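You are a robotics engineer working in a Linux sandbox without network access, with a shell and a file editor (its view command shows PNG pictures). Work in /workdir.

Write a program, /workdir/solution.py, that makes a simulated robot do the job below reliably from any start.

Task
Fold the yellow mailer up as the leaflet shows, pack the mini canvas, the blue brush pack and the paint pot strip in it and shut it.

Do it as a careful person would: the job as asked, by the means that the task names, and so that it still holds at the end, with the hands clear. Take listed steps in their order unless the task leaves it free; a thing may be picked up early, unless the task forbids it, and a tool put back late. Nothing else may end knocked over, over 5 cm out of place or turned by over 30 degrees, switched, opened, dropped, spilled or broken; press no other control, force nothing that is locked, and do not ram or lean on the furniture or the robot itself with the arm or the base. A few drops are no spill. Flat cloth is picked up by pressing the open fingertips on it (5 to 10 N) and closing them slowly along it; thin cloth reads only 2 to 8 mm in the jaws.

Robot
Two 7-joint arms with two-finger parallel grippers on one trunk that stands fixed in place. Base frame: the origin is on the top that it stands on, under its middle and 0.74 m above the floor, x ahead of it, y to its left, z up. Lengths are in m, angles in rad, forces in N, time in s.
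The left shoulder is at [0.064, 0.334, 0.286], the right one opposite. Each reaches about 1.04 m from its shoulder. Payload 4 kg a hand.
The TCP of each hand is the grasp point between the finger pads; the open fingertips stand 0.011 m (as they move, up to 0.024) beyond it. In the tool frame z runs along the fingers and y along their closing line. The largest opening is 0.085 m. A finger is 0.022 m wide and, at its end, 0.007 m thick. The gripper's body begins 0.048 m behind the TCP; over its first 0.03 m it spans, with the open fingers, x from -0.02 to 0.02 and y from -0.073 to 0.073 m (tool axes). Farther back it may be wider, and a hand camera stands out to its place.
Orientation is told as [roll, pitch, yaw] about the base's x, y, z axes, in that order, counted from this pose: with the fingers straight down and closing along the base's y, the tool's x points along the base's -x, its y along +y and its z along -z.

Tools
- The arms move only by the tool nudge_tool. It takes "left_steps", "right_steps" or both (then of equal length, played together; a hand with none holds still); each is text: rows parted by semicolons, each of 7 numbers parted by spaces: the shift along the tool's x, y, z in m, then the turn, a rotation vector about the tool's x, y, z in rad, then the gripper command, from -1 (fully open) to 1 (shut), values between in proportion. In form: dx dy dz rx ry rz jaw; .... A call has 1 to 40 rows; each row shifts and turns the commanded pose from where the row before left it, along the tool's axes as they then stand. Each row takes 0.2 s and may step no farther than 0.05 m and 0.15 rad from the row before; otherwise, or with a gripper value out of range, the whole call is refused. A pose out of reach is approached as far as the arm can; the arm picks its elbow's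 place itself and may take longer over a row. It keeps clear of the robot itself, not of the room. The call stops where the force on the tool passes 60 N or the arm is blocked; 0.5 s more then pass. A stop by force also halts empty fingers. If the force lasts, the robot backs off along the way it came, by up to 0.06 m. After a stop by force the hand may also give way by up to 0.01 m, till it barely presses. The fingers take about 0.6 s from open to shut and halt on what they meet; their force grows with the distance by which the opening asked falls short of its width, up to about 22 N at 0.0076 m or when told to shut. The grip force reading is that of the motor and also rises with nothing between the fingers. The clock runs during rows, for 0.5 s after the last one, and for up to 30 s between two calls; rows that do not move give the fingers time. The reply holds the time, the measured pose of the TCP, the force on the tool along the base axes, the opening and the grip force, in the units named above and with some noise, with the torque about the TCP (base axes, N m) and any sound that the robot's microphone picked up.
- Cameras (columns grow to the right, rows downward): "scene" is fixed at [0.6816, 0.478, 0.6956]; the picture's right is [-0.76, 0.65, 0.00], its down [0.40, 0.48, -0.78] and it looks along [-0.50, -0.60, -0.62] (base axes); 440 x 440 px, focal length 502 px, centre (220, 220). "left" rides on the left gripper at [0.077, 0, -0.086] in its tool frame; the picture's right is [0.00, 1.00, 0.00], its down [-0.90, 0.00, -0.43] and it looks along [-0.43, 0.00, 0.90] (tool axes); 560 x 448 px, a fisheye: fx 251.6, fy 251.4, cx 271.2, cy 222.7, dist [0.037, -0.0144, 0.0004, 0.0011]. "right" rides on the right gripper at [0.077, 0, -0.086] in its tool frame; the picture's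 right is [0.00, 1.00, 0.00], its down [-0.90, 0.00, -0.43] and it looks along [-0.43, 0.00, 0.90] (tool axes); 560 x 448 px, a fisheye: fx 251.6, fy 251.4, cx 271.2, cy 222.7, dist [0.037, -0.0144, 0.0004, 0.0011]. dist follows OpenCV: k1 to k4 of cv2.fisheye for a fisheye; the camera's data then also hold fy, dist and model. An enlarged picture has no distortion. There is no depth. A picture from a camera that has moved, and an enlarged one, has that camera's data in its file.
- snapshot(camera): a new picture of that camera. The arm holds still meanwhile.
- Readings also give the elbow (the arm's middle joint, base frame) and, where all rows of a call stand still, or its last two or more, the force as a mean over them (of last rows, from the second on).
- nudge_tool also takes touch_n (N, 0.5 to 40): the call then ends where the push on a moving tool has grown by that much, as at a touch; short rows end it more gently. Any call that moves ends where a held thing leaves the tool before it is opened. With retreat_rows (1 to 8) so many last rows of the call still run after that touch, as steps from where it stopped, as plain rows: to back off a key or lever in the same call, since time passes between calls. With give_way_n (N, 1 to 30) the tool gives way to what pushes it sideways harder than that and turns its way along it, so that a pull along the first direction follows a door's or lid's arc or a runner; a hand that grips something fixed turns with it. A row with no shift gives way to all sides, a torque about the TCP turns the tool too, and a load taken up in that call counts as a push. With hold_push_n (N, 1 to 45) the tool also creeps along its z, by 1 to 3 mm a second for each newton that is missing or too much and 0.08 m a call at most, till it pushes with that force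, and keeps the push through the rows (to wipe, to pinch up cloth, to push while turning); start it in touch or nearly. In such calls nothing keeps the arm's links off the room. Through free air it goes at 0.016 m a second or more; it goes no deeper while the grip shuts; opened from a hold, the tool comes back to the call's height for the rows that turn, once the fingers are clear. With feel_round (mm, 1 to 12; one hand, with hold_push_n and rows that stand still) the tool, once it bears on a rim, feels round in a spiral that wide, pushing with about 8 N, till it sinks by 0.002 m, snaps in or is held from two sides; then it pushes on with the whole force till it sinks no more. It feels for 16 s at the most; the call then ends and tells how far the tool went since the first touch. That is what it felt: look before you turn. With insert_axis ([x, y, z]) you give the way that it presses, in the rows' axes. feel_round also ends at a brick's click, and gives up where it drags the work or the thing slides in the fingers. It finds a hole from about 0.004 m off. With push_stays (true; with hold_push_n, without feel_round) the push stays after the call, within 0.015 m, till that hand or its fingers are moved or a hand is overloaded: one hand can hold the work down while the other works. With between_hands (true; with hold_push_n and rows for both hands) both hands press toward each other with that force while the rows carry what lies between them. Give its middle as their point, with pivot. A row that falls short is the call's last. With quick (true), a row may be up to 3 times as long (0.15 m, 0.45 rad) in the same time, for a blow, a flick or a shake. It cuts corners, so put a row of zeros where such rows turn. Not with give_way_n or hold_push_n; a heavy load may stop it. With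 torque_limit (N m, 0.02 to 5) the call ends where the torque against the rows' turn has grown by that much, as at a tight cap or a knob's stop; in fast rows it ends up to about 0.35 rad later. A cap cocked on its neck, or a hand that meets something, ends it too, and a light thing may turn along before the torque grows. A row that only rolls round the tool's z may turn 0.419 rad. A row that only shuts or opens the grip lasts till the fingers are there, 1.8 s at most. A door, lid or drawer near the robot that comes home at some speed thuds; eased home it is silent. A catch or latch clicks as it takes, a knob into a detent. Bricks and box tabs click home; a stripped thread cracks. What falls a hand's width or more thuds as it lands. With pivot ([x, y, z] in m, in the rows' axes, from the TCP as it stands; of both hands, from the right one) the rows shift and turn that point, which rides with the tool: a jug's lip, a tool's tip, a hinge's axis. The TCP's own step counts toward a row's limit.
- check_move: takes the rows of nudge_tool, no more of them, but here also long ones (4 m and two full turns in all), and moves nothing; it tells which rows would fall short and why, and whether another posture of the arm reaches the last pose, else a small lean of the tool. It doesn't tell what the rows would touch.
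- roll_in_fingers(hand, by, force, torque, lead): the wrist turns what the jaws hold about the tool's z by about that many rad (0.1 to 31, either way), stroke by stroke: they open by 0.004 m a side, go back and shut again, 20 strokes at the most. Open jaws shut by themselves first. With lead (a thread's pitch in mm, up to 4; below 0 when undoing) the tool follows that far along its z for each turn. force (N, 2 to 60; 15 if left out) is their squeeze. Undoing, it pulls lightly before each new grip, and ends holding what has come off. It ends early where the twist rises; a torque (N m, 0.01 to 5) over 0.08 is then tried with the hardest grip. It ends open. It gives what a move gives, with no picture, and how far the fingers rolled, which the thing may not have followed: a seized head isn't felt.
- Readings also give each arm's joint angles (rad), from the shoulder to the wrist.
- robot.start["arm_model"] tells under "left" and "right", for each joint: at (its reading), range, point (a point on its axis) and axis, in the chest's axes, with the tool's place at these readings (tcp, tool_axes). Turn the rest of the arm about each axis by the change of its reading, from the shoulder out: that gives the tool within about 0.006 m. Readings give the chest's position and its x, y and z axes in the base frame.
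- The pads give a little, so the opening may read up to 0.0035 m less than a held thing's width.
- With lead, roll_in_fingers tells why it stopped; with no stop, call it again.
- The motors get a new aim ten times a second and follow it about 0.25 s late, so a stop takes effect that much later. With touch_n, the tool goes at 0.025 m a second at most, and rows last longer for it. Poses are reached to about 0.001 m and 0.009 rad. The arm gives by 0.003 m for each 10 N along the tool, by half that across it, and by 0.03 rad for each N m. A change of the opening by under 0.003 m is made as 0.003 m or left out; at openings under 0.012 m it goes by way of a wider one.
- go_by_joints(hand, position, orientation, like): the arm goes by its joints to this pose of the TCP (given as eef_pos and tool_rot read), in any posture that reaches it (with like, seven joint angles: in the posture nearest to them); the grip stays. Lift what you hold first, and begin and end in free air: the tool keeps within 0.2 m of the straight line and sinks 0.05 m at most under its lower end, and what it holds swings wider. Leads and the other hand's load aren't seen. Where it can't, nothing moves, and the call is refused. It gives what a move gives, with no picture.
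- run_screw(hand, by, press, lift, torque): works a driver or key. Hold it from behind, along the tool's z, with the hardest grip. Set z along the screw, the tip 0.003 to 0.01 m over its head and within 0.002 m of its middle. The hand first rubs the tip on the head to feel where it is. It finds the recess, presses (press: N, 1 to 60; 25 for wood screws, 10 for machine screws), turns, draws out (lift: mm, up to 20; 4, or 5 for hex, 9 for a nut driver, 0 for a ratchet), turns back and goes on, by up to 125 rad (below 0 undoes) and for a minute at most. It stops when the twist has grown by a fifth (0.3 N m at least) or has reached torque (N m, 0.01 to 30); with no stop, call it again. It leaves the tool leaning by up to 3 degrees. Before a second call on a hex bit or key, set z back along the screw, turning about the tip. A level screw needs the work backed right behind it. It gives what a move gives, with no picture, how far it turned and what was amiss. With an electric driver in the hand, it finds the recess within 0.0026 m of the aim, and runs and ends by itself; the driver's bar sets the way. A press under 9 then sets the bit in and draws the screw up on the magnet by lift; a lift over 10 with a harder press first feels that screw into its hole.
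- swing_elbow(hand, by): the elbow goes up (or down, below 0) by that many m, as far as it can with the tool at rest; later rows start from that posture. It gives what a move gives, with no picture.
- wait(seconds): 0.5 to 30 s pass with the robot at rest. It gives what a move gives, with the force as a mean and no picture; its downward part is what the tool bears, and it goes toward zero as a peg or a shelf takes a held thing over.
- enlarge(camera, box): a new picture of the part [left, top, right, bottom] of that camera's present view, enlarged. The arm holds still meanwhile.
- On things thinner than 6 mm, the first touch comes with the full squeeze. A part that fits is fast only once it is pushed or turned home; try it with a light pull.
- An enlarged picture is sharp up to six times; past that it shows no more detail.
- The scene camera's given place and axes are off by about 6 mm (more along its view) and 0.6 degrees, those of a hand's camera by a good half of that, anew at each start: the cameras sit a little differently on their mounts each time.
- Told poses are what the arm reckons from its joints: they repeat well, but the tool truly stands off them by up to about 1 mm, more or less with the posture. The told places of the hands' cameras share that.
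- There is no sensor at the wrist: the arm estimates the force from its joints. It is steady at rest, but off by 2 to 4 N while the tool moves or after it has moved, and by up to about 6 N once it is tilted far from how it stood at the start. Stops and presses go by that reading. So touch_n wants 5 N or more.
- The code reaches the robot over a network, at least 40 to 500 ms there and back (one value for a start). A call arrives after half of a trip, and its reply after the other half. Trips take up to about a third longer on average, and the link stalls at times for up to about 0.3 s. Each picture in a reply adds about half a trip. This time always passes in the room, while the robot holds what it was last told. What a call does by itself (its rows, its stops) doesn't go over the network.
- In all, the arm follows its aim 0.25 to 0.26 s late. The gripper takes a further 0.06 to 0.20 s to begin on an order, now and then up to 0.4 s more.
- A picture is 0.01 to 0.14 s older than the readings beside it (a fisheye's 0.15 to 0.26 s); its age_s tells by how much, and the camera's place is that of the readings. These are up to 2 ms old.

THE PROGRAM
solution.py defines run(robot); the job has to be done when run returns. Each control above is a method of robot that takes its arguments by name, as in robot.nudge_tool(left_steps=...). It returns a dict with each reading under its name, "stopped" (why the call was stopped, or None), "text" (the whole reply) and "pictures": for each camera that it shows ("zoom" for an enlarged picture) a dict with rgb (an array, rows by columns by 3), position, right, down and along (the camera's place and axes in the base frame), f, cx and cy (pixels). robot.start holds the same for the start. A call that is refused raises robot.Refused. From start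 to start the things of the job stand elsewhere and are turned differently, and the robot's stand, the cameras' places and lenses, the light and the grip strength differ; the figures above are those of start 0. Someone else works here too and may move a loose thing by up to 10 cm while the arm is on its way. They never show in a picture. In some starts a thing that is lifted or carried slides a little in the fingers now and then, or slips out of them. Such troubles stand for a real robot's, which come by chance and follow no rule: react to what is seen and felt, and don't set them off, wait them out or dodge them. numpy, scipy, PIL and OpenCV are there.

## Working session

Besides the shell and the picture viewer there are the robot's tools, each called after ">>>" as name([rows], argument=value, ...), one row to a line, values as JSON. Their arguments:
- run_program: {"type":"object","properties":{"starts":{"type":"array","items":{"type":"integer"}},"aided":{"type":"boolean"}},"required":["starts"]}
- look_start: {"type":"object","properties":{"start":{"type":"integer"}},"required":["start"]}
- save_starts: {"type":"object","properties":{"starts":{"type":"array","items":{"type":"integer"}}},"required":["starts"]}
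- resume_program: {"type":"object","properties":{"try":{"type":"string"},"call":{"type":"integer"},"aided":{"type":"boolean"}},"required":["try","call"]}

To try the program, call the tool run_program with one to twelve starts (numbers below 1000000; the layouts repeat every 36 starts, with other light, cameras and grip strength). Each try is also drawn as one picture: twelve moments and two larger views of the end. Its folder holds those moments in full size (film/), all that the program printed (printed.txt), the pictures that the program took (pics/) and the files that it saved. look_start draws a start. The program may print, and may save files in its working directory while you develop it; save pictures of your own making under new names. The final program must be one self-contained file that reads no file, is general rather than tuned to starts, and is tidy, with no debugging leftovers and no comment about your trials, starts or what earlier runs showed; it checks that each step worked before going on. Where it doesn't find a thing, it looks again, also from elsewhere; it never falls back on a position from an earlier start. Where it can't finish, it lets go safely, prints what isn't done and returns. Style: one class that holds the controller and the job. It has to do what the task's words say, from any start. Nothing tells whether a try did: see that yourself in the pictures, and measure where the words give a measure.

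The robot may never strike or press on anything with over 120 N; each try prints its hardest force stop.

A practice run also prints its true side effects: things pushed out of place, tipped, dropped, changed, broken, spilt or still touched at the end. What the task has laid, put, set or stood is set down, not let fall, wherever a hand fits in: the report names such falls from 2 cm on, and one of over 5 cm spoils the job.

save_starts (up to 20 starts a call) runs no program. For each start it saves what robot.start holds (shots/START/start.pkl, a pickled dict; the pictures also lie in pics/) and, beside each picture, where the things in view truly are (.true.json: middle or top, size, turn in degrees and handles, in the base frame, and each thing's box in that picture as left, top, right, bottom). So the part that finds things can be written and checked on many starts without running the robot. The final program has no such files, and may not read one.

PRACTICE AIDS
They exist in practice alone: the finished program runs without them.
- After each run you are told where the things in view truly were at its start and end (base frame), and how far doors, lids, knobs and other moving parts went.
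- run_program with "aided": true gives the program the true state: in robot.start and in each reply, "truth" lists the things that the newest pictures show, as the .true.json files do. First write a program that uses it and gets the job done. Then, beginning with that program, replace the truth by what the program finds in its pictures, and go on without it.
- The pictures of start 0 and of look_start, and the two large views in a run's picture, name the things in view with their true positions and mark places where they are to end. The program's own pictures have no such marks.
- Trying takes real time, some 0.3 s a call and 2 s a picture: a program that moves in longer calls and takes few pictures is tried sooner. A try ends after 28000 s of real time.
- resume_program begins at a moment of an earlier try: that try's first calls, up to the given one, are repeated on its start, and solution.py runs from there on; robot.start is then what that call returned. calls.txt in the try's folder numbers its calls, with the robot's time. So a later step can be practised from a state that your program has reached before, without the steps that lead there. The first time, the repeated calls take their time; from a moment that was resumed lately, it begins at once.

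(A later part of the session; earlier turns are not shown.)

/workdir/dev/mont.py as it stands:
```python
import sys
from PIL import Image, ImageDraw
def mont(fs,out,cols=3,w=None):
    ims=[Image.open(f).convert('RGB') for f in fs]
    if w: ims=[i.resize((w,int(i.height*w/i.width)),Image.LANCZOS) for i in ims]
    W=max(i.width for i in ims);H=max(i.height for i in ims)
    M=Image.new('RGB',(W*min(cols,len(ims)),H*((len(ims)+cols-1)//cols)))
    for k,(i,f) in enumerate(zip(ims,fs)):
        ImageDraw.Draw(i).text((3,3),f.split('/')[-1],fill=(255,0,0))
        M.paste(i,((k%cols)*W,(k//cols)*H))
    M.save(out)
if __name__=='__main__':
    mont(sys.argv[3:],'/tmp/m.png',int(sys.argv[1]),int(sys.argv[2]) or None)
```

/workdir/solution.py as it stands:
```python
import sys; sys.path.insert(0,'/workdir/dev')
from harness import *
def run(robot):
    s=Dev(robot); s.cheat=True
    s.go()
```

```bash
cd /workdir; sed -n 740,1030p dev/job.py; cat dev/harness.py; cat dev/l.sh dev/z.sh
```

```text
        def jaws(x, y, width=OPEN):
            along = tilted(-out, -EZ, np.interp(x, [0.055, 0.095, 0.135], [25, 35, 50]))
            return self.at(x * out + (0.0665 + y + width / 2) * EY + 0.145 * EZ, along, EZ, width)

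        self.approach(hand, jaws(0.135, 0.028), 0.30)
        angles = np.arange(0, 136, 15)
        behind = np.interp(angles, [0, 90, 135], [0.008, 0.003, -0.008]) - 0.043 * np.sin(angles * DEG)
        self.move(hand, [jaws(0.094 + 0.043 * np.cos(a * DEG), y) for a, y in zip(angles, behind)], step=0.012)
        self.move(hand, [jaws(0.055, 0.0015 - w + gap, w)
                         for w, gap in ((0.065, 0.028), (0.045, 0.014), (0.028, 0.005), (0.018, 0), (0.011, 0))])
        self.call('wait', seconds=3)
        self.move(hand, [jaws(0.055, -0.025, 0.04), jaws(0.06, -0.06), jaws(0.095, -0.06), jaws(0.135, -0.06)], step=0.02)

    def hold_rim(self):
        """Sets both fingertips on the outer edge of a side wall, clear of the lid's way."""
        self.approach('left', self.at([0.1085, -0.01, 0.083], tilted(-EZ, -EX, 30), EX, 0.06))
        self.press('left', 16)

    def crease_tuck(self):
        path = [self.tuck_pinch(-1, *angles) for angles in np.linspace((-1, 0), (-58, 112), 11)]
        self.move('right', path[1:])
        self.call('wait', seconds=2)
        self.move('right', path[9:4:-1])
        self.grip('right', 0.04)
        self.shift('right', -0.06 * self.aim['right'][1][:, 2])
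        self.expect({'lid': -29, 'tuck': 57}, 8)

    def on_corner(self, lid, tuck, gap=0.0):
        """The jaws astride the lid's front edge: one fingertip on the tuck flap, the other on the lid."""
        width, lean = 0.055, 15
        depth = min(0.045, (width * np.cos((lid - lean) * DEG) - 0.002) / np.sin(tuck * DEG))
        point, flap = self.on_tuck(lid, tuck, -0.01, depth)
        tips = point + (HALF + gap) * np.cross(flap, EX) + width / 2 * tilted(EY, EZ, lean)
        return self.at(tips, tilted(-EZ, EY, lean), -EX, width)

    def on_lid(self, lid, reach, lean):
        """The open jaws with the rear fingertip on the lid, this far from its crease."""
        point = LID_CREASE - 0.01 * EX + reach * tilted(EZ, -EY, lid) + HALF * tilted(EY, EZ, lid)
        return self.at(point - OPEN / 2 * tilted(EY, EZ, lean), tilted(-EZ, EY, lean), -EX, OPEN)

    def tuck_in(self):
        self.approach('right', self.on_corner(-29, 57, gap=0.02), 0.30)
        knots = np.array([(-29, 57), (0, 65), (28, 78), (38, 95), (44, 109), (54, 112), (64, 111)])
        self.move('right', [self.on_corner(*angles) for a, b in zip(knots, knots[1:])
                            for angles in np.linspace(a, b, 6)[1:]], step=0.008)
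        self.move('right', [self.on_lid(*values) for values in np.linspace((67, 0.07, 10), (70, 0.08, 0), 5)])
        self.move('right', [self.on_lid(lid, 0.09, 0) for lid in range(73, 90, 4)], step=0.008)
        self.press('right', 6)
        self.call('wait', seconds=10)
        self.expect({'tuck': 90}, 2)

    def shut(self):
        for side in (-1, 1):
            self.withdraw(HAND[side])
            self.hold_tuck(-side)
            self.crease(HAND[side], ('wing', side), lambda: self.fold_wing(side), 85, 97)
            if side < 0:
                self.grip('left', 0.06)
        self.hold_rim()
        self.crease_tuck()
        self.crease('right', 'lid', self.tuck_in, 86)
        for hand in SIDE:
            self.withdraw(hand)

    # ---- handling the items ----

    def obstacles(self, name):
        """Points of all that a hand must keep off, but for this item."""
        columns = np.vstack([self.cells[::2, ::2][self.tall[::2, ::2]],
                             *(pillar + 0.046 * tilted(EX, EY, a)[:2] for pillar in PILLARS for a in range(0, 360, 20))])
        card = spots(self.place, self.angles, [0.3, 0.65, 1])
        others = [placed(place, lifted(grid((0, 0), np.array(ITEMS[other][:2]) / 2, 0.0065), 0.01).reshape(-1, 3))
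                  for other, place in self.items.items() if other != name]
        return cKDTree(np.vstack([*(lifted(columns, z) for z in np.arange(0, 0.28, 0.03)), card[card[:, 2] > 0.01], *others]))

    def awkwardness(self, hand, pose, obstacles):
        """Grows as the pose comes near the arm's limits or near other things."""
        p, axes, width = pose
        stretch = np.linalg.norm(p - WRIST * axes[:, 2] - SHOULDER[hand])
        _, bearing, _, yaw, *_ = self.polar(hand, pose)
        balls = np.vstack([HULL, [(x, y * (width / 2 + 0.004), 0.008, 0.008) for x in (-0.006, 0.006) for y in (-1, 1)]])
        gaps, _ = obstacles.query(p + (balls[:, :3] * [1, 1, -1] + EZ * tip_reach(width)) @ axes.T)
        return (100 * max(0, 0.275 - stretch, stretch - 0.68) + 200 * np.maximum(0, balls[:, 3] + 0.008 - gaps).sum()
                + 0.1 * abs(yaw) + 5 * max(0, abs(yaw) - 2.4) + max(0, abs(bearing) - 1.4))

    def choose(self, candidates, over):
        """The cheapest of these (cost, hand, pose, ...) that its arm reaches."""
        for cost, hand, pose, *rest in sorted(candidates, key=lambda candidate: candidate[0])[:25]:
            self.rise(hand, over)
            if self.reaches(hand, pose, over):
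                return (hand, pose, *rest)
        raise RuntimeError('no hand reaches there')

    @staticmethod
    def grasp(name, place, way, lean, skew):
        """A grip across the item, the camera toward one of its ends; on the strip it takes two pots."""
        width = ITEMS[name][1]
        axes = turn(EZ * (place[2] + way + skew * DEG)) @ tool_axes(tilted(-EZ, EX, lean), EX)
        tips = placed(place, [0.0145 * (name == 'paint pot strip'), 0, 0.003 + FINGER * abs(np.sin(lean * DEG))])
        return tips - tip_reach(width) * axes[:, 2], axes, min(width + 0.03 + abs(skew) * 0.0005, OPEN)

    def plan_grasp(self, name):
        obstacles, candidates = self.obstacles(name), []
        for hand, way, lean, skew in itertools.product(SIDE, (0, np.pi), (0, -15, 15, 25, 35, 45), (0, -20, 20)):
            pose = self.grasp(name, self.items[name], way, lean, skew)
            cost = self.awkwardness(hand, pose, obstacles) + (lean != 0) + abs(lean) / 30 + abs(skew) / 15
            candidates.append((cost, hand, pose, (way, lean, skew)))
        return self.choose(candidates, HIGH)

    def search_item(self, name):
        """Looks the table over for an item, from other places if need be."""
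        self.items.pop(name, None)
        for stations in ([(0.35, 0.52, 0), (0.36, 0.17, 0)], [(0.30, 0.68, 60), (0.45, 0.3, -40), (0.25, 0.1, -60)]):
            for hand in SIDE:
                self.park(hand)
            self.find_items([name], self.views(stations))
            if name in self.items:
                return
        raise RuntimeError('the %s was not found' % name)

    def pick(self, name):
        """Takes an item off the table; returns the hand, its hold on the item at the origin, and whether it leans."""
        for _ in range(6):
            if name not in self.items:
                self.search_item(name)
            for hand in SIDE:
                self.park(hand)
            hand, pose, style = self.plan_grasp(name)
            self.travel(hand, raised(pose, 0.12), HIGH)
            likeness, place = self.find(name, self.snapshot(hand), self.items[name], 0.12)
            before = self.items.pop(name)
            if likeness < 0.65:
                continue
            self.items[name] = place
            if np.linalg.norm([*(place - before)[:2], 0.1 * wrap(place[2] - before[2])]) > 0.025:
                continue
            pose = self.grasp(name, place, *style)
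            self.move(hand, [raised(pose, 0.12), raised(pose, pose[0][2] + 0.022)])
            if not self.move(hand, [pose], step=0.005, touch_n=10):
                self.grip(hand, 0)
                self.shift(hand, EZ * 0.02, step=0.01)
                if self.holds(hand, name):
                    del self.items[name]
                    return hand, moved((*pose[:2], 0), place + [0, 0, style[2] * DEG], np.zeros(3)), style[1] != 0
                self.grip(hand, pose[2])
        raise RuntimeError('the %s could not be picked up' % name)

    def holds(self, hand, name):
        return abs(self.pose(hand)[2] - ITEMS[name][1]) < 0.006

    def set_down(self, hand, name, pose, gap):
        self.move(hand, [raised(pose, pose[0][2] + 0.03), raised(pose, pose[0][2] + 0.012)], step=0.03)
        self.shift(hand, -EZ * 0.018, step=0.004, touch_n=6)
        held = self.holds(hand, name)
        self.grip(hand, ITEMS[name][1] + gap)
        self.rise(hand, 0.15)
        return held

    def plan_spot(self, name, hand, hold):
        """A bare spot outside the working zone from which the item can be taken by an upright hand."""
        obstacles, candidates = self.obstacles(name), []
        others = self.footprint([self.corners(*item) for item in self.items.items()], 0.03)
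        room = cv2.distanceTransform(np.uint8(self.free & ~self.zone & ~others), cv2.DIST_L2, 5) * CELL
        spine = [[x * (ITEMS[name][0] - ITEMS[name][1]) / 2, 0, 0] for x in (-1, 0, 1)]
        for centre in self.cells[::4, ::4][room[::4, ::4] > ITEMS[name][1] / 2 + 0.015]:
            for yaw in np.arange(0, 360, 45) * DEG:
                place = np.r_[centre, yaw]
                spare = sample(room, self.pixels(placed(place, spine))[None]).min() - ITEMS[name][1] / 2
                if spare > 0.015 and centre[0] > 0.12:
                    cost = np.linalg.norm(centre - self.aim[hand][0][:2]) * 2 + 30 * max(0, 0.04 - spare)
                    candidates.append((cost, place))
        rated = []
        for cost, place in sorted(candidates, key=lambda candidate: candidate[0])[:1500]:
            pose = moved(hold, np.zeros(3), place)
            later = min(self.awkwardness(taker, self.grasp(name, place, way, 0, 0), obstacles)
                        for taker in SIDE for way in (0, np.pi))
            rated.append((cost + later + self.awkwardness(hand, pose, obstacles), hand, pose, place))
        return self.choose(rated, 0.07)[1:]

    def put_aside(self, name, hand, hold):
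        pose, place = self.plan_spot(name, hand, hold)
        self.travel(hand, raised(pose, 0.07), 0.07)
        if self.set_down(hand, name, pose, 0.025):
            self.items[name] = place

    def clear(self, route):
        """Moves the items out of the way that the flat mailer will take and off the place where it is folded."""
        sweep = [rim for a, b in zip(route, route[1:]) for place in np.linspace(a, b, 8) for rim in rims(place, self.angles)]
        hands = placed(route[-1], [[x, y, 0] for x, y in ((0.31, 0.04), (-0.31, 0.04), (-0.31, -0.04), (0.31, -0.04))])
        self.zone = self.footprint(sweep + [hands], 0.02)
        for name in list(ITEMS) * 3:
            if name not in self.items:
                self.search_item(name)
            if (self.footprint([self.corners(name, self.items[name])]) & self.zone).any():
                self.put_aside(name, *self.pick(name)[:2])

    def put_in(self, name, hand, hold, base):
        """Carries the item round the lid and sets it down in the middle of the box; tells whether it lies there."""
        camera = -EY if name == 'mini canvas' else -SIDE[hand] * EX
        yaw = self.place[2] + np.arctan2(camera[1], camera[0]) - np.arctan2(hold[1][1, 0], hold[1][0, 0])
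        goal = np.r_[placed(self.place, [0, -0.002, 0])[:2], yaw]
        pose = moved((hold[0] + EZ * base, *hold[1:]), np.zeros(3), goal)
        x, y, _ = (self.aim[hand][0] - pose[0]) @ turn(EZ * self.place[2])
        via = np.array([np.copysign(0.27, x), -0.01, 0]) if y > -0.1 else np.array([np.clip(x, -0.2, 0.2), -0.17, 0])
        via = (np.r_[placed(self.place, via)[:2], 0.07], *pose[1:])
        self.travel(hand, via, 0.07)
        self.move(hand, [raised(via, 0.13), raised(pose, 0.13)])
        if not self.holds(hand, name):
            return False
        self.set_down(hand, name, pose, 0.008)
        likeness, place = self.find(name, self.snapshot(hand), goal, 0.02, base)
        print(name, likeness, place - goal)
        self.move(hand, [raised((*via[:2], OPEN), 0.15)])
        return True

    def pack(self):
        base = 0.003
        for name, size in ITEMS.items():
            for _ in range(6):
                hand, hold, leaning = self.pick(name)
                if leaning:
                    self.put_aside(name, hand, hold)
                    continue
                self.locate()
                if self.put_in(name, hand, hold, base):
                    break
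            else:
                raise RuntimeError('the %s could not be packed' % name)
            base += size[2]

    # ---- bringing the flat mailer to the working place ----

    def drag(self, goal):
        """Presses on the flat card and drags it, stroke by stroke; it follows by a good half of each."""
        for _ in range(10):
            way = goal[:2] - self.place[:2]
            if np.linalg.norm(way) < 0.012:
                return
            stroke = np.r_[way * min(1.7, 0.12 / np.linalg.norm(way)), 0]
            points = placed(self.place, [[0, y, 0.008] for y in np.arange(-0.08, 0.2, 0.02)]) - 0.2 * stroke
            tips = points[np.argmin(abs(points[:, 0] + stroke[0] / 2 - 0.25))]
            hand = 'left' if tips[1] + stroke[1] / 2 < 0 else 'right'
            self.park(HAND[-SIDE[hand]])
            self.approach(hand, (tips + EZ * tip_reach(0), tool_axes(-EZ, EX), 0.0))
            self.press(hand, 10)
            self.resync(hand)
            self.shift(hand, stroke, step=0.015, hold_push_n=10)
            self.place = self.place + 0.55 * stroke
            self.rise(hand, 0.20)
            self.locate()
        raise RuntimeError('the flat mailer could not be dragged to its place')

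    def plan_route(self):
        """The places that the flat mailer goes through, the last being where it is folded, its lid toward the robot."""
        site = np.array([min(0.38, self.edge - 0.02), -0.14, np.pi / 2])
        if abs(wrap(self.place[2] - site[2])) < 40 * DEG:
            return [self.place, np.r_[site[:2], self.place[2]], site]
        centre = np.array([0.30, -0.06])
        yaws = np.linspace(site[2] + wrap(self.place[2] - site[2] + 1) - 1 - 2 * np.pi * (wrap(self.place[2] - site[2] + 1) > 1), site[2], 13)
        return [self.place] + [np.r_[placed([*centre, yaw], [0, -0.097, 0])[:2], yaw] for yaw in yaws] + [site]

    def turn_round(self, route):
        """Folds a back ear up and turns the flat mailer by it."""
        self.withdraw('right')
        self.hold_floor('left', -0.035, 0.038, EY)
        self.crease('right', ('back ear', 1), lambda: self.fold_back_ear(1, 'right', -18), 75)
        self.park('left')
        self.slide('right', [0.0998, 0.10, 0.03], EY, route[-1], route[2:-1])

    def work(self):
        self.survey()
        route = self.plan_route()
        self.clear(route)
        self.drag(route[1])
        if len(route) > 3:
            self.turn_round(route)
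        self.fold_tray(route[-1])
        self.slide('right', [-0.1, -0.005, 0.045], -EY, [min(0.30, self.edge - 0.07), -0.24, np.pi / 2])
        self.zone = self.footprint(rims(self.place, self.angles), 0.12)
        self.pack()
        self.shut()
import sys, pickle, os, re, time, traceback
sys.path.insert(0,'/workdir/dev')
import numpy as np
from job import *
import job
np.set_printoptions(precision=4,suppress=True,linewidth=200)
NAME={'front':'front wall','back':'back wall','lid':'lid','tuck':'tuck flap'}
for sd,w in ((1,'right'),(-1,'left')):
    NAME.update({('front ear',sd):w+' front ear',('back ear',sd):w+' back ear',('outer',sd):w+' outer wall',('top',sd):w+' wall top',('inner',sd):w+' inner wall',('wing',sd):w+' lid wing'})
KEEP=('aim','clicks','mounts','place','angles','slack','items','free','tall','zone','edge')
def short(n): return ''.join(w[0] for w in NAME[n].split())
class Dev(Packer):
    cheat=False
    def __init__(s,robot):
        s.T={}; s.seen={}; s.f=open('log.txt','w'); s.n=0; s.t0=time.time(); s.rec=[]; s.states={}
        job.print=lambda *a: s.log('PRINT',*a)
        super().__init__(robot); s.take(robot.start)
    def log(s,*a): print(*a,file=s.f,flush=True)
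    def take(s,r):
        if 'truth' in r:
            s.seen={t['name'].replace('yellow mailer ',''):t for t in r['truth']}; s.T.update(s.seen)
    def where(s,k=2):
        fr=sys._getframe(2); names=[]
        while fr and fr.f_code.co_name!='run':
            if fr.f_code.co_name not in ('move','shift','call','<lambda>','<listcomp>','<genexpr>','locate','snapshot','travel','work','go','crease'): names.append(fr.f_code.co_name)
            fr=fr.f_back
        return '<'.join(names[:k])
    def call(s,name,**k):
        r=super().call(name,**k); s.take(r); s.n+=1
        o='%d %.0f %s'%(s.n,s.state['t'],s.where()); A=turn(EZ*s.place[2])
        for h in ('left','right'):
            if h+'_steps' in k and name=='nudge_tool':
                p,R,w=s.pose(h); a=sys._getframe(1).f_locals.get('part',[s.aim[h]])[-1]
                tip=A.T@(p+R[:,2]*tip_reach(w)-[*s.place[:2],0])
                o+=' %s tip%s e%s F%s w%.1f'%(h[0].upper(),np.round(tip*1000).astype(int),np.round(A.T@(p-a[0])*1000).astype(int),np.round(A.T@r[h+'_contact_force']).astype(int),w*1000)
        if name!='nudge_tool': o+=' '+name
        if r.get('stopped'): o+=' STOP '+r['stopped'][:110]
        ex=[l[:200] for l in r['text'].split('\n') if not l.startswith(('t:','left_','right_','left joints','right joints','chest','stop')) and l.strip()]
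        if ex and name not in('snapshot','enlarge'): o+=' '+str(ex)
        An={''.join(w[0] for w in n.split()):round(t['now']) for n,t in s.seen.items() if 'now' in t}
        old=getattr(s,'A',{}); ch={n:v for n,v in An.items() if abs(v-old.get(n,0))>=2}; s.A={**old,**ch}
        if ch: o+=' '+' '.join('%s=%d'%kv for kv in ch.items())
        m=s.seen.get('yellow mailer'); mm=m and (round(m['centre'][0]*1000),round(m['centre'][1]*1000),round(m['yaw']),m['tilt'])
        if mm and mm!=getattr(s,'mm',None): o+=' box%s'%(mm,); s.mm=mm
        for n in ITEMS:
            t=s.seen.get(n); v=t and np.array([*(np.array(t['centre'])*1000),t['yaw'],t['tilt']]).round().astype(int)
            if t and (not hasattr(s,n) or abs(v-getattr(s,n)).max()>2): o+=' %s%s'%(n.split()[1],v); setattr(s,n,v)
        s.log(re.sub(' +',' ',o).replace('[ ','['))
        return r
    def truth(s):
        m=s.T.get('yellow mailer')
        if not m: return None,{}
        pl=np.r_[m['centre'][:2],m['yaw']*DEG]
        f=s.seen.get('front wall') or s.seen.get('back wall')
        return pl,{n:s.T[t]['now'] for n,t in NAME.items() if t in s.T}
    def fit(s,pictures,cameras=()):
        before=dict(place=s.place,angles=dict(s.angles),slack=dict(s.slack),mounts=dict(s.mounts))
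        k=super().fit(pictures,cameras); pl,an=s.truth()
        s.rec.append(dict(before,n=s.n,where=s.where(3),truth=pl,true_angles=an,pictures=[{a:b for a,b in p.items() if a not in('colour','tone','card','table','pale')} for p in pictures]))
        if pl is not None:
            e=(s.place-pl); e=np.r_[e[:2]@turn(EZ*pl[2])[:2,:2]*1000,wrap(e[2])/DEG]
            s.log('FIT',s.where(3),k,np.round(e,1),' '.join('%s %d/%d'%(short(n),round(s.angles[n]),round(an[n])) for n in an if abs(an[n]-s.angles[n])>3))
            if s.cheat: s.place=pl; s.angles={**s.angles,**{n:v for n,v in an.items() if n in s.slack}}
        else: s.log('FIT',s.where(3),k,np.round(s.place*[1000,1000,1/DEG],1),' '.join('%s %d'%(short(n),round(s.angles[n])) for n in s.slack if s.slack[n]>1))
        s.states[s.n]={a:pickle.loads(pickle.dumps(getattr(s,a))) for a in KEEP if a not in('free','tall','zone')}
        return k
    def measure(s,name,expected):
        a=super().measure(name,expected); s.log('MEASURE',name,round(a)); return a
    def find(s,name,picture,centre,half,base=0.0):
        l,p=super().find(name,picture,centre,half,base); t=s.T.get(name)
        if l>0.5: s.log('FIND',name,'%.2f'%l,np.round(p*[1000,1000,1/DEG]),t and np.round(np.r_[(p[:2]-t['centre'][:2])*1000,(p[2]/DEG-t['yaw']+90)%180-90]))
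        return l,p
    def choose(s,c,over):
        r=super().choose(c,over); s.log('CHOSE',r[0],np.round(r[1][0],3),r[2:],'cost %.2f'%[x[0] for x in c if x[2] is r[1]][0]); return r
    def load(s,run,n):
        d=pickle.load(open('/workdir/runs/%s/state.pkl'%run,'rb')); st=d['states'][max(k for k in d['states'] if k<=n)]
        for a,v in {**d['last'],**st}.items(): setattr(s,a,v)
        s.aim={h:s.pose(h)[:2]+(st['aim'][h][2],) for h in SIDE}; s.n=n
        if 'scene' not in s.robot.start.get('pictures',{}): s.robot.start['pictures']={'scene':d['scene']}
    def go(s,f=None):
        try: (f or s.work)(); s.log('DONE')
        except Exception as e: s.log('FAILED',traceback.format_exc()[-900:])
        s.log('real',round(time.time()-s.t0))
        pickle.dump(dict(states=s.states,last={a:getattr(s,a) for a in KEEP},scene=s.robot.start['pictures']['scene']),open('state.pkl','wb'))
        pickle.dump(s.rec,open('rec.pkl','wb'))
#!/bin/bash
# l.sh [n lines] [run glob]
d=$(ls -d /workdir/runs/*$2 | tail -1); echo $d
grep -v -e 'snapshot$' -e 'enlarge$' -e 'wait$' -E -e '^[0-9]+ [0-9]+ (rise|hover|approach|park|withdraw)[^ ]* [LR] tip[^w]*w[0-9.]*$' $d/log.txt | grep -v 'every row is in reach' | cut -c1-${W:-200} | tail -${1:-70}
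#!/bin/bash
d=$(ls -d /workdir/runs/* | tail -1); python /workdir/dev/mont.py ${1:-3} ${2:-440} $(ls $d/pics/*zoom.png | tail -${3:-6})
```

```bash
cd /workdir; tail -60 runs/036_start7/log.txt | cut -c1-330; ls runs/036_start7 runs/036_start7/film; cat dev/kin.py | head -80
```

```text
86 165 approach<drag enlarge
FIT approach<drag 444 [-1.3  1.2  0.4] 
87 168 approach<drag L tip[-1 128 9] e[0 1 1] F[1 0 1] w0.0
88 171 press<drag L tip[-1 128 3] e[0 1 -5] F[3 -1 9] w0.0
89 172 drag L tip[0 96 3] e[-2 2 0] F[-1 4 8] w0.0 box(378, -140, 93, 0)
90 174 rise<drag L tip[0 113 171] e[0 0 -5] F[1 0 0] w0.0
91 174 drag snapshot
92 174 drag snapshot
93 174 drag enlarge
FIT drag 438 [-1.3  1.8 -0.2] 
94 176 hover<withdraw R tip[-300 13 309] e[0 0 0] F[-2 -2 -2] w85.0
95 177 rise<approach L tip[2 112 176] e[0 0 1] F[-2 0 0] w0.0
96 184 approach<hold_floor L tip[0 42 189] e[0 0 0] F[-2 0 1] w84.8
97 184 approach<hold_floor snapshot
98 184 approach<hold_floor snapshot
99 184 approach<hold_floor enlarge
FIT approach<hold_floor<fold_tray 401 [-1.   1.6 -0.2] 
100 186 approach<hold_floor L tip[0 43 8] e[0 1 0] F[1 0 3] w84.8
101 189 press<hold_floor L tip[0 42 2] e[0 0 -6] F[5 4 20] w85.0
102 192 approach<lift_edge R tip[-22 -158 177] e[0 0 1] F[-2 -1 0] w0.0
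103 192 approach<lift_edge snapshot
104 192 approach<lift_edge snapshot
105 192 approach<lift_edge enlarge
FIT approach<lift_edge<fold_front_wall 228 [-1.4  1.4 -0.1] 
106 195 approach<lift_edge R tip[-23 -158 8] e[-1 0 0] F[-2 0 1] w0.0
107 197 lift_edge<fold_front_wall R tip[-22 -149 -2] e[0 -3 1] F[-2 -6 -1] w0.0
108 199 lift_edge<fold_front_wall R tip[-23 -135 43] e[-1 -3 1] F[-1 -9 -2] w0.0 fw=36 box(377, -141, 93, 0)
109 202 overbend<fold_front_wall R tip[-22 -22 33] e[0 -4 8] F[-1 -5 19] w0.0 fw=144 lfe=-16 rfe=-16
110 210 overbend<fold_front_wall wait fw=146 lfe=-26 rfe=-26
111 212 overbend<fold_front_wall R tip[-22 -87 61] e[0 0 0] F[0 0 0] w0.0 fw=86 lfe=-12 rfe=-12
112 214 rise<fold_tray R tip[-22 -88 176] e[0 -1 0] F[0 -1 1] w0.0
113 214 measure<measure snapshot
114 214 measure<measure snapshot
115 214 measure<measure enlarge
FIT measure<measure<fold_tray 274 [-0.8  0.7 -0.3] rfe 0/-12 lfe 0/-12
MEASURE front 86
116 216 rise<hover L tip[1 42 209] e[0 1 -100] F[0 0 0] w84.8 ['left hand out of reach, approached as far as the arm can: row 6 (row 6: the arm would meet the other arm; short by 0.043 m and 0.0 rad)']
FAILED orkdir/dev/job.py", line 1017, in work
    self.fold_tray(route[-1])
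    ~~~~~~~~~~~~~~^^^^^^^^^^^
  File "/workdir/dev/job.py", line 698, in fold_tray
    self.withdraw('left')
    ~~~~~~~~~~~~~^^^^^^^^
  File "/workdir/dev/job.py", line 382, in withdraw
    self.hover(hand, 0.38, self.place[1] + SIDE[hand] * 0.3)
    ~~~~~~~~~~^^^^^^^^^^^^^^^^^^^^^^^^^^^^^^^^^^^^^^^^^^^^^^
  File "/workdir/dev/job.py", line 375, in hover
    self.travel(hand, pose, height)
    ~~~~~~~~~~~^^^^^^^^^^^^^^^^^^^^
  File "/workdir/dev/job.py", line 364, in travel
    self.rise(hand, over)
    ~~~~~~~~~^^^^^^^^^^^^
  File "/workdir/dev/job.py", line 353, in rise
    self.move(hand, [raised(self.aim[hand], height)])
    ~~~~~~~~~^^^^^^^^^^^^^^^^^^^^^^^^^^^^^^^^^^^^^^^^
  File "/workdir/dev/job.py", line 309, in move
    raise RuntimeError('the %s hand fell short' % hand)
RuntimeError: the left hand fell short

real 275
runs/036_start7:
calls.txt
film
film.png
log.txt
pics
printed.txt
rec.pkl
solution.py
state.pkl

runs/036_start7/film:
00_0s.png
01_15s.png
02_38s.png
03_58s.png
04_71s.png
05_88s.png
06_102s.png
07_122s.png
08_142s.png
09_160s.png
10_195s.png
11_216s.png
import numpy as np
def rot(axis,a):
    x,y,z=axis; c,s=np.cos(a),np.sin(a); t=1-c
    return np.array([[c+x*x*t,x*y*t-z*s,x*z*t+y*s],[x*y*t+z*s,c+y*y*t,y*z*t-x*s],[x*z*t-y*s,y*z*t+x*s,c+z*z*t]])
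def logr(R):
    v=0.5*np.array([R[2,1]-R[1,2],R[0,2]-R[2,0],R[1,0]-R[0,1]]); s=np.linalg.norm(v); c=(np.trace(R)-1)/2
    if s<1e-6 and c<0:
        a=(R+np.eye(3))/2; k=np.argmax(np.diag(a)); return np.pi*a[k]/np.sqrt(a[k,k])
    return v*(np.arctan2(s,c)/s if s>1e-9 else 1)
class Arm:
    def __init__(s,m,chest):
        s.at=np.array(m['at']); s.lim=np.array(m['range']); s.pt=np.array(m['point'])+chest
        s.ax=np.array(m['axis']); s.ax/=np.linalg.norm(s.ax,axis=1)[:,None]
        s.tcp=np.array(m['tcp'])+chest; u,_,v=np.linalg.svd(np.array(m['tool_axes']).T); s.R=u@v
    def fk(s,q):
        R=np.eye(3); t=np.zeros(3); P=[];A=[]
        for i in range(7):
            P.append(R@s.pt[i]+t); A.append(R@s.ax[i])
            Q=rot(s.ax[i],q[i]-s.at[i]); t=t+R@(s.pt[i]-Q@s.pt[i]); R=R@Q
        return R@s.tcp+t,R@s.R,np.array(P),np.array(A)
    def ik(s,p,R,q,it=40,center=0.0):
        q=np.array(q,float); mid=s.lim.mean(1); half=(s.lim[:,1]-s.lim[:,0])/2
        for k in range(it):
            pp,RR,P,A=s.fk(q)
            e=np.r_[p-pp,0.3*logr(R@RR.T)]
            J=np.vstack([np.cross(A,pp-P).T,0.3*A.T])
            Ji=J.T@np.linalg.inv(J@J.T+1e-5*np.eye(6))
            dq=Ji@e
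            if center and k<it-8:
                g=-((q-mid)/half)**7/half
                dq+=center*(g-Ji@(J@g))
            elif np.linalg.norm(e)<2e-5: break
            q=np.clip(q+dq*min(1,0.4/(np.abs(dq).max()+1e-9)),s.lim[:,0],s.lim[:,1])
        return q,np.linalg.norm(e)
    def margin(s,q): return np.minimum(q-s.lim[:,0],s.lim[:,1]-q).min()
```

View /workdir/runs/036_start7/film.png

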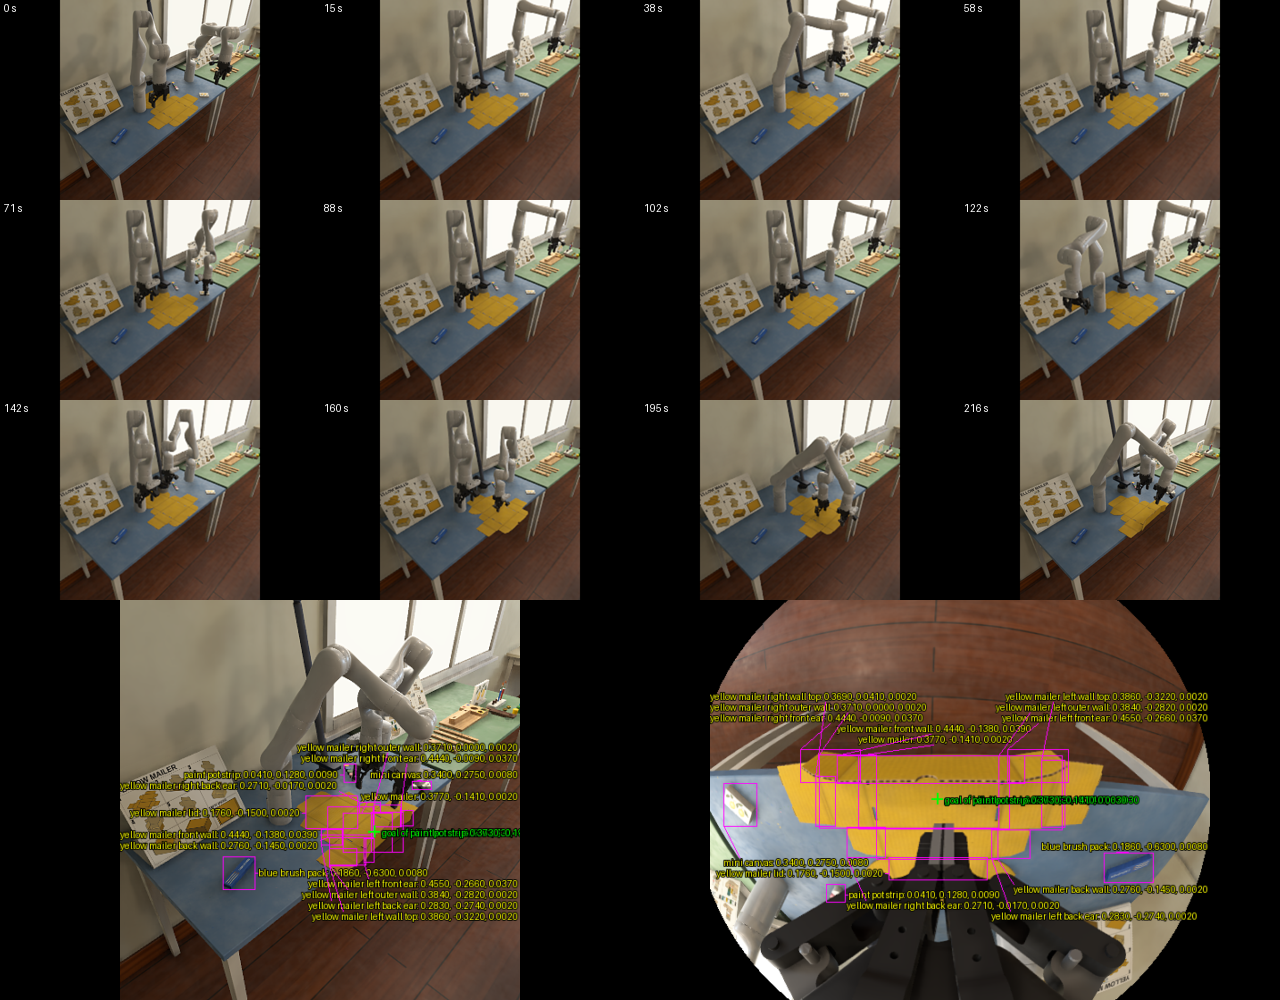

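```bash
cd /workdir; grep -n "def \|withdraw\|park" dev/job_v1.py | sed -n 1,120p; cat runs/020_start19/solution.py | head -60
```

```text
16:def turn(vector):
20:def wrap(angle):
24:def unit(vector):
28:def tilted(a, b, degrees):
33:def tool_axes(along, camera):
39:def tip_reach(width):
49:    def __init__(self, robot):
58:    def call(self, name, **arguments):
64:    def pose(self, hand):
68:    def resync(self, hand):
72:    def divide(start, way, step):
83:    def rows(poses):
88:    def move(self, hand, way, step=0.045, loaded=False, **options):
103:    def shift(self, hand, by, width=None, **options):
107:    def grip(self, hand, width):
110:    def polar(self, hand, pose):
119:    def swing(self, hand, start, end):
130:    def rise(self, hand, height):
135:    def travel(self, hand, pose, over):
142:    def press(self, hand, force):
147:    def at(self, tips, along, camera, width=0.0):
154:    def hold_floor(self, hand, x, y, camera, width=OPEN, force=20):
158:    def flap_pose(self, hinge, out, length, angle, lean, sway=0, overlap=None, preload=None):
170:    def lift_edge(self, hand, hinge, out, length, sway=0):
177:    def fold_front_wall(self):
188:    def fold_front_ear(self, side):
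192:        def on_ear(angle, width):
203:    def fold_back_ear(self, side):
212:    def bend_side(self, side):
222:    def raise_back_wall(self):
224:        def on_ear(angle, width=0.0):
233:    def roll_side(self, side):
237:        def jaws(x, z, lean, width):
248:    def press_tabs(self, side):
255:    def withdraw(self, hand, over=0.20):
263:    def carry(self, x, y, yaw):
276:    def fold_tray(self):
278:        self.withdraw('right')
279:        self.withdraw('left')
281:    def fold_flaps(self):
285:            self.withdraw(HAND[side])
290:            self.withdraw(HAND[side])
294:    def slide(self, hand, grasp, x, y, yaw):
309:    def on_tuck(self, lid, tuck, x, depth):
314:    def tuck_pinch(self, side, lid, tuck, width=0.0):
318:    def hold_tuck(self, side):
322:    def fold_wing(self, side):
326:        def jaws(x, y, width=OPEN):
338:    def hold_rim(self, side):
343:    def crease_tuck(self):
351:    def on_corner(self, lid, tuck, gap=0.0):
359:    def on_lid(self, lid, reach, lean):
364:    def tuck_in(self):
370:    def press_lid(self):
import sys; sys.path.insert(0,'/workdir/dev')
from harness import *
def run(robot):
    s=Dev(robot)
    def test(pt,cam,w,d,a,n,step=0.006,hp=False):
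        s.locate(); s.log('TEST',pt,w,d,a,n,step,hp)
        s.travel('left',s.at(pt+[0.008],-EZ,cam,w),0.05); s.press('left',n)
        p,R,w=s.aim['left']; k=max(2,int(max(np.linalg.norm(d)/step,abs(a)*DEG*0.046/step*2)))
        o={'hold_push_n':n} if hp else {}
        s.move('left',[(p+np.array(d)*i/k,turn(EZ*a*DEG*i/k)@R,w) for i in range(1,k+1)],**o); s.rise('left',0.05)
    test([0,0],EY,OPEN,[-0.05,0,0],0,15)
    test([0,0],EY,OPEN,[0,0.05,0],0,15,hp=True)
    test([0,0],EY,0.0,[0,-0.05,0],0,10,0.02)
    test([0,0],EY,OPEN,[0.03,0,0],0,5,0.02)
    test([0.182,-0.052],EY,OPEN,[0,0,0],-15,15)
    test([0.10,0.055],EY,OPEN,[0,0,0],15,15)
    test([0.10,-0.10],EY,OPEN,[0,0,0],-15,15)
```

```bash
cd /workdir; sed -n 150,295p dev/job_v1.py; grep -h "fw=" runs/01[5-9]*/log.txt runs/02*/log.txt | cut -c1-160 | head -30
```

```text
        return self.centre + self.axes @ tips - tip_reach(width) * axes[:, 2], axes, width

    # ---- folding ----

    def hold_floor(self, hand, x, y, camera, width=OPEN, force=20):
        self.travel(hand, self.at([x, y, 0.008], -EZ, camera, width), 0.20)
        self.press(hand, force)

    def flap_pose(self, hinge, out, length, angle, lean, sway=0, overlap=None, preload=None):
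        """The shut fingers against a flap that has risen by this angle from the table."""
        if overlap is None:
            overlap = np.interp(angle, [25, 70], [0.003, 0.012])
        if preload is None:
            preload = np.interp(angle, [20, 60], [0.003, 0])
        flap, along, face = tilted(out, EZ, angle), tilted(-EZ, -out, lean), tilted(-out, EZ, lean)
        edge = hinge + flap * length + HALF * tilted(-EZ, out, angle)
        tips = edge + overlap * (along if angle + lean < 90 else -flap) + (preload - FINGER) * face
        along = tilted(along, EY, sway)
        return self.at(tips + EZ * 0.007 * np.sin(sway * DEG), along, -face)

    def lift_edge(self, hand, hinge, out, length, sway=0):
        """Sets a fingertip against the edge of a flat flap and raises it by friction."""
        self.travel(hand, self.flap_pose(hinge, out, length, 0, 0, sway, -0.008, -0.008), 0.20)
        self.move(hand, [self.flap_pose(hinge, out, length, 0, 0, sway, preload=-0.008),
                         self.flap_pose(hinge, out, length, 0, 0, sway)], step=0.004)
        self.move(hand, [self.flap_pose(hinge, out, length, a, 0, sway) for a in (10, 20, 30, 40)], step=0.007)

    def fold_front_wall(self):
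        self.hold_floor('left', 0.0, 0.042, EY)
        self.locate()
        hinge, length = np.array([-0.022, -0.064, HALF]), 0.0745
        self.lift_edge('right', hinge, -EY, length)
        arc = [self.flap_pose(hinge, -EY, length, a, np.interp(a, [50, 90, 140], [0, 12, 35]))
               for a in (*range(50, 141, 10), 153)]
        self.move('right', arc)
        self.call('wait', seconds=8)
        self.move('right', arc[-2:1:-1])

    def fold_front_ear(self, side):
        """Takes the ear between the jaws from above and turns it about its crease."""
        hand, up, inward = HAND[side], tilted(EZ, -EY, 4), tilted(EY, EZ, 4)

        def on_ear(angle, width):
            ear = tilted(side * EX, inward, angle)
            return self.at([side * 0.0998, -0.064, HALF] + 0.046 * up + 0.044 * ear, -up, -ear, width)

        self.travel(hand, on_ear(0, 0.03), 0.20)
        self.move(hand, [on_ear(0, 0.0045)] * 3)
        self.move(hand, [on_ear(a, 0.0045) for a in (*range(10, 151, 10), 158)])
        self.call('wait', seconds=5)
        self.move(hand, [on_ear(a, 0.0045) for a in range(150, 89, -10)])
        self.move(hand, [on_ear(90, 0.025)] * 2)

    def fold_back_ear(self, side):
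        hand, out, sway = HAND[side], side * EX, 18
        hinge, length = np.array([side * 0.0998, 0.095, HALF]), 0.0591
        self.lift_edge(hand, hinge, out, length, sway)
        arc = [self.flap_pose(hinge, out, length, a, np.interp(a, [50, 110], [0, 30]), sway) for a in (*range(50, 151, 10), 160)]
        self.move(hand, arc)
        self.call('wait', seconds=1)
        self.move(hand, arc[-2:1:-1])

    def bend_side(self, side):
        hand, out = HAND[side], side * EX
        self.lift_edge(hand, np.array([side * 0.182, 0, HALF]), out, 0.076)
        base = np.array([side * 0.1034, 0, HALF])
        arc = [self.flap_pose(base, out, 0.072, a, 45, overlap=0.012, preload=0) for a in (45, 55, 65, 75, 85, 91)]
        self.move(hand, [self.at([side * 0.228, 0, 0.045], tilted(-EZ, -out, 25), out),
                         self.at([side * 0.20, 0, 0.042], tilted(-EZ, -out, 40), out)] + arc, step=0.02)
        self.call('wait', seconds=2)
        self.move(hand, arc[-2::-1] + [self.at([side * 0.22, 0, 0.06], tilted(-EZ, -out, 30), out)])

    def raise_back_wall(self):
        """Pulls the wall up by the corner of its ear, which turns in the pinch, and keeps hold of it."""
        def on_ear(angle, width=0.0):
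            along = tilted(-EZ, EY, angle / 6)
            corner = [0.0998, 0.064, HALF] + turn(EX * angle * DEG) @ [0, 0.052, 0.052]
            return self.at(corner + 0.006 * along, along, -EY, width)

        self.travel('left', on_ear(0, 0.04), 0.20)
        self.move('left', [on_ear(0)] * 4)
        self.move('left', [on_ear(a) for a in (*range(4, 97, 4), 97)])

    def roll_side(self, side):
        """One finger raises the outer wall, the other rolls the inner wall over the ears and down."""
        hand, out = HAND[side], side * EX

        def jaws(x, z, lean, width):
            return self.at(x * out + z * EZ + width / 2 * tilted(-out, EZ, lean), tilted(-EZ, -out, lean), -EY, width)

        self.travel(hand, jaws(0.275, 0.062, 45, 0.055), 0.24)
        self.move(hand, [jaws(0.15, 0.058, 45, 0.055), jaws(0.108, 0.056, 45, 0.055), jaws(0.108, 0.052, 30, 0.055),
                         jaws(0.107, 0.046, 15, 0.05), jaws(0.106, 0.036, 0, 0.045), jaws(0.106, 0.022, 0, 0.045)], step=0.008)
        self.move(hand, [jaws(0.105, z, 0, w) for z, w in zip(np.linspace(0.022, 0.027, 6), (0.038, 0.031, 0.024, 0.017, 0.01, 0))])
        self.grip(hand, 0)
        self.grip(hand, 0.014)
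        self.grip(hand, 0.03)

    def press_tabs(self, side):
        hand = HAND[side]
        self.shift(hand, EZ * 0.075)
        self.grip(hand, 0)
        self.move(hand, [self.at([side * 0.099, 0, z], -EZ, -EY) for z in (0.092, 0.082)])
        self.press(hand, 28)

    def withdraw(self, hand, over=0.20):
        """Takes the hand up and away to its own side."""
        self.rise(hand, over)
        side = 1 if hand == 'left' else -1
        _, axes, width = self.aim[hand]
        x = axes[:, 0] * [1, 1, 0]
        self.travel(hand, (np.array([0.38, self.centre[1] + side * 0.3, over]), tool_axes(-EZ, x), width), over)

    def carry(self, x, y, yaw):
        """Slides the mailer to this place by its raised front wall."""
        self.travel('right', self.at([0, -0.065, 0.035], -EZ, -EX, 0.04), 0.20)
        self.move('right', [self.at([0, -0.064, 0.035], -EZ, -EX)] * 4)
        start, angle = self.centre, np.arctan2(self.axes[1, 0], self.axes[0, 0])
        way = []
        for share in np.linspace(0, 1, 6)[1:]:
            self.centre = start + share * (np.array([x, y, 0]) - start)
            self.axes = turn(EZ * (angle + share * wrap(yaw - angle)))
            way.append(self.at([0, -0.064, 0.035], -EZ, -EX))
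        self.move('right', way, step=0.02)
        self.move('right', [self.at([0, -0.064, 0.035], -EZ, -EX, 0.04)] * 2)

    def fold_tray(self):
        self.fold_front_wall()
        self.withdraw('right')
        self.withdraw('left')

    def fold_flaps(self):
        self.locate()
        self.carry(0.345, -0.145, np.pi / 2)
        for side in (-1, 1):
            self.withdraw(HAND[side])
            self.hold_floor(HAND[-side], -side * 0.035, 0.038, -EY)
            for fold in (self.fold_front_ear, self.fold_back_ear, self.bend_side):
                self.locate()
                fold(side)
            self.withdraw(HAND[side])
        self.hold_floor('right', -0.025, -0.008, -EY, 0.055, 28)
        self.locate()

    def slide(self, hand, grasp, x, y, yaw):
        """Slides the mailer to this place by a pinch on one of its walls."""
9 20 lift_edge<fold_front_wall R tip[-21 -134 44] e[1 -3 1] F[-1 -6 0] w0.0 fw=38
10 23 fold_front_wall<fold_tray R tip[-21 -24 37] e[1 -2 5] F[0 -6 11] w0.0 fw=140 lfe=-9 rfe=-9
11 32 fold_front_wall<fold_tray wait fw=142 lfe=-14 rfe=-14
12 34 fold_front_wall<fold_tray R tip[-21 -100 58] e[1 0 1] F[0 -2 1] w0.0 fw=84 lfe=-1 rfe=-1
20 53 carry<fold_tray R tip[0 -63 34] e[0 0 0] F[0 -1 -1] w2.8 fw=90 box(353, -169, 97, 0)
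22 55 carry<fold_tray R tip[-1 -64 35] e[0 0 0] F[1 -2 0] w40.0 fw=84
29 76 fold_front_ear<fold_tray R tip[-89 -66 42] e[0 -1 0] F[-1 -2 2] w85.0 fw=135 box(339, -167, 89, 0)
30 78 fold_front_ear<fold_tray R tip[-66 -64 42] e[0 -1 0] F[0 0 1] w11.2 fw=110
32 81 fold_front_ear<fold_tray R tip[-66 -29 43] e[0 -2 1] F[-1 -5 4] w84.9 fw=139 lfe=-8 rfe=-8 box(327, -172, 83, 0)
34 83 rise<travel R tip[-55 -47 188] e[0 0 0] F[0 -1 -1] w85.0 fw=84 rfe=0 lfe=0
58 138 fold_front_ear<fold_tray L tip[88 -66 44] e[-1 0 2] F[2 0 3] w85.0 fw=135 box(328, -167, 83, 0)
59 140 fold_front_ear<fold_tray L tip[66 -63 44] e[0 0 2] F[-1 -1 0] w12.1 fw=112
61 142 fold_front_ear<fold_tray L tip[67 -29 45] e[1 -3 3] F[1 -3 2] w84.3 fw=140 rfe=-9 lfe=-9 box(320, -162, 88, 0)
63 144 rise<travel L tip[58 -40 190] e[0 0 1] F[-1 0 -1] w85.0 fw=84 lfe=0 rfe=0
2 51 travel<carry R tip[0 -64 35] e[0 1 0] F[0 0 0] w40.0 fw=84
3 53 carry<fold_flaps R tip[0 -64 35] e[0 0 0] F[0 -1 0] w2.8 fw=90 box(353, -169, 97, 0)
5 56 carry<fold_flaps R tip[0 -63 35] e[0 1 0] F[0 -2 0] w40.0 fw=84
45 166 fold_front_ear<fold_flaps L tip[100 -24 51] e[0 0 1] F[4 -1 0] w3.1 rfe=90 fw=86
46 168 fold_front_ear<fold_flaps L tip[99 -23 52] e[-1 0 1] F[1 1 2] w24.8 fw=84
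1 213 locate<resume snapshot fw=84 lfe=90 low=43 rfe=90 lbe=90 row=42 rbe=90 riw=10 liw=18 box(350, -161, 90, 0)
9 20 lift_edge<fold_front_wall R tip[-21 -134 44] e[0 -3 2] F[-1 -5 0] w0.0 fw=38
10 23 fold_front_wall<fold_tray R tip[-21 -22 33] e[1 -4 8] F[2 -9 17] w0.0 fw=144 lfe=-16 rfe=-16
11 32 fold_front_wall<fold_tray wait fw=146 lfe=-27 rfe=-27
12 34 fold_front_wall<fold_tray R tip[-21 -100 58] e[1 0 0] F[0 -1 0] w0.0 fw=86 lfe=-12 rfe=-12
20 53 carry<fold_flaps R tip[0 -64 36] e[0 0 1] F[-1 -2 0] w2.8 fw=90 box(354, -168, 97, 0)
22 56 carry<fold_flaps R tip[1 -64 37] e[1 0 2] F[0 -1 1] w40.0 fw=86
30 86 fold_front_ear<fold_flaps R tip[-60 -51 47] e[-1 0 -1] F[0 -1 1] w4.7 lfe=155 fw=84
59 151 fold_front_ear<fold_flaps L tip[144 -67 48] e[1 0 0] F[0 0 1] w5.6 rfe=-2 fw=86
4 272 rise<withdraw L tip[103 20 177] e[0 0 0] F[2 1 1] w30.1 fw=86
20 292 R tip[-100 -5 78] e[0 0 9] F[1 2 23] w0.0 ['heard: click, click'] fw=88
```

```bash
cd /workdir; tail -3 runs/036_start7/calls.txt | cut -c1-150; head -3 runs/034_start19/calls.txt | cut -c1-150; tail -2 runs/034_start19/calls.txt | cut -c1-150; tail -4 runs/034_start19/log.txt | cut -c1-150; du -sh runs/036_start7 runs/036_start7/*; df -h /workdir /tmp; nproc; free -g
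```

```text
114 214.0 s snapshot
115 214.1 s enlarge
116 216.2 s nudge_tool
1 1.0 s nudge_tool
2 6.9 s nudge_tool
3 7.1 s snapshot
237 539.8 s snapshot
238 540.1 s enlarge
31 513 zoom enlarge
32 540 wait
33 540 zoom snapshot
34 540 zoom enlarge
45M	runs/036_start7
Filesystem      Size  Used Avail Use% Mounted on
/dev/vda        252G  1.8G   80G   3% /
/dev/vda        252G  1.8G   80G   3% /
2
               total        used        free      shared  buff/cache   available
Mem:               3           0           3           0           0           3
Swap:              0           0           0
```

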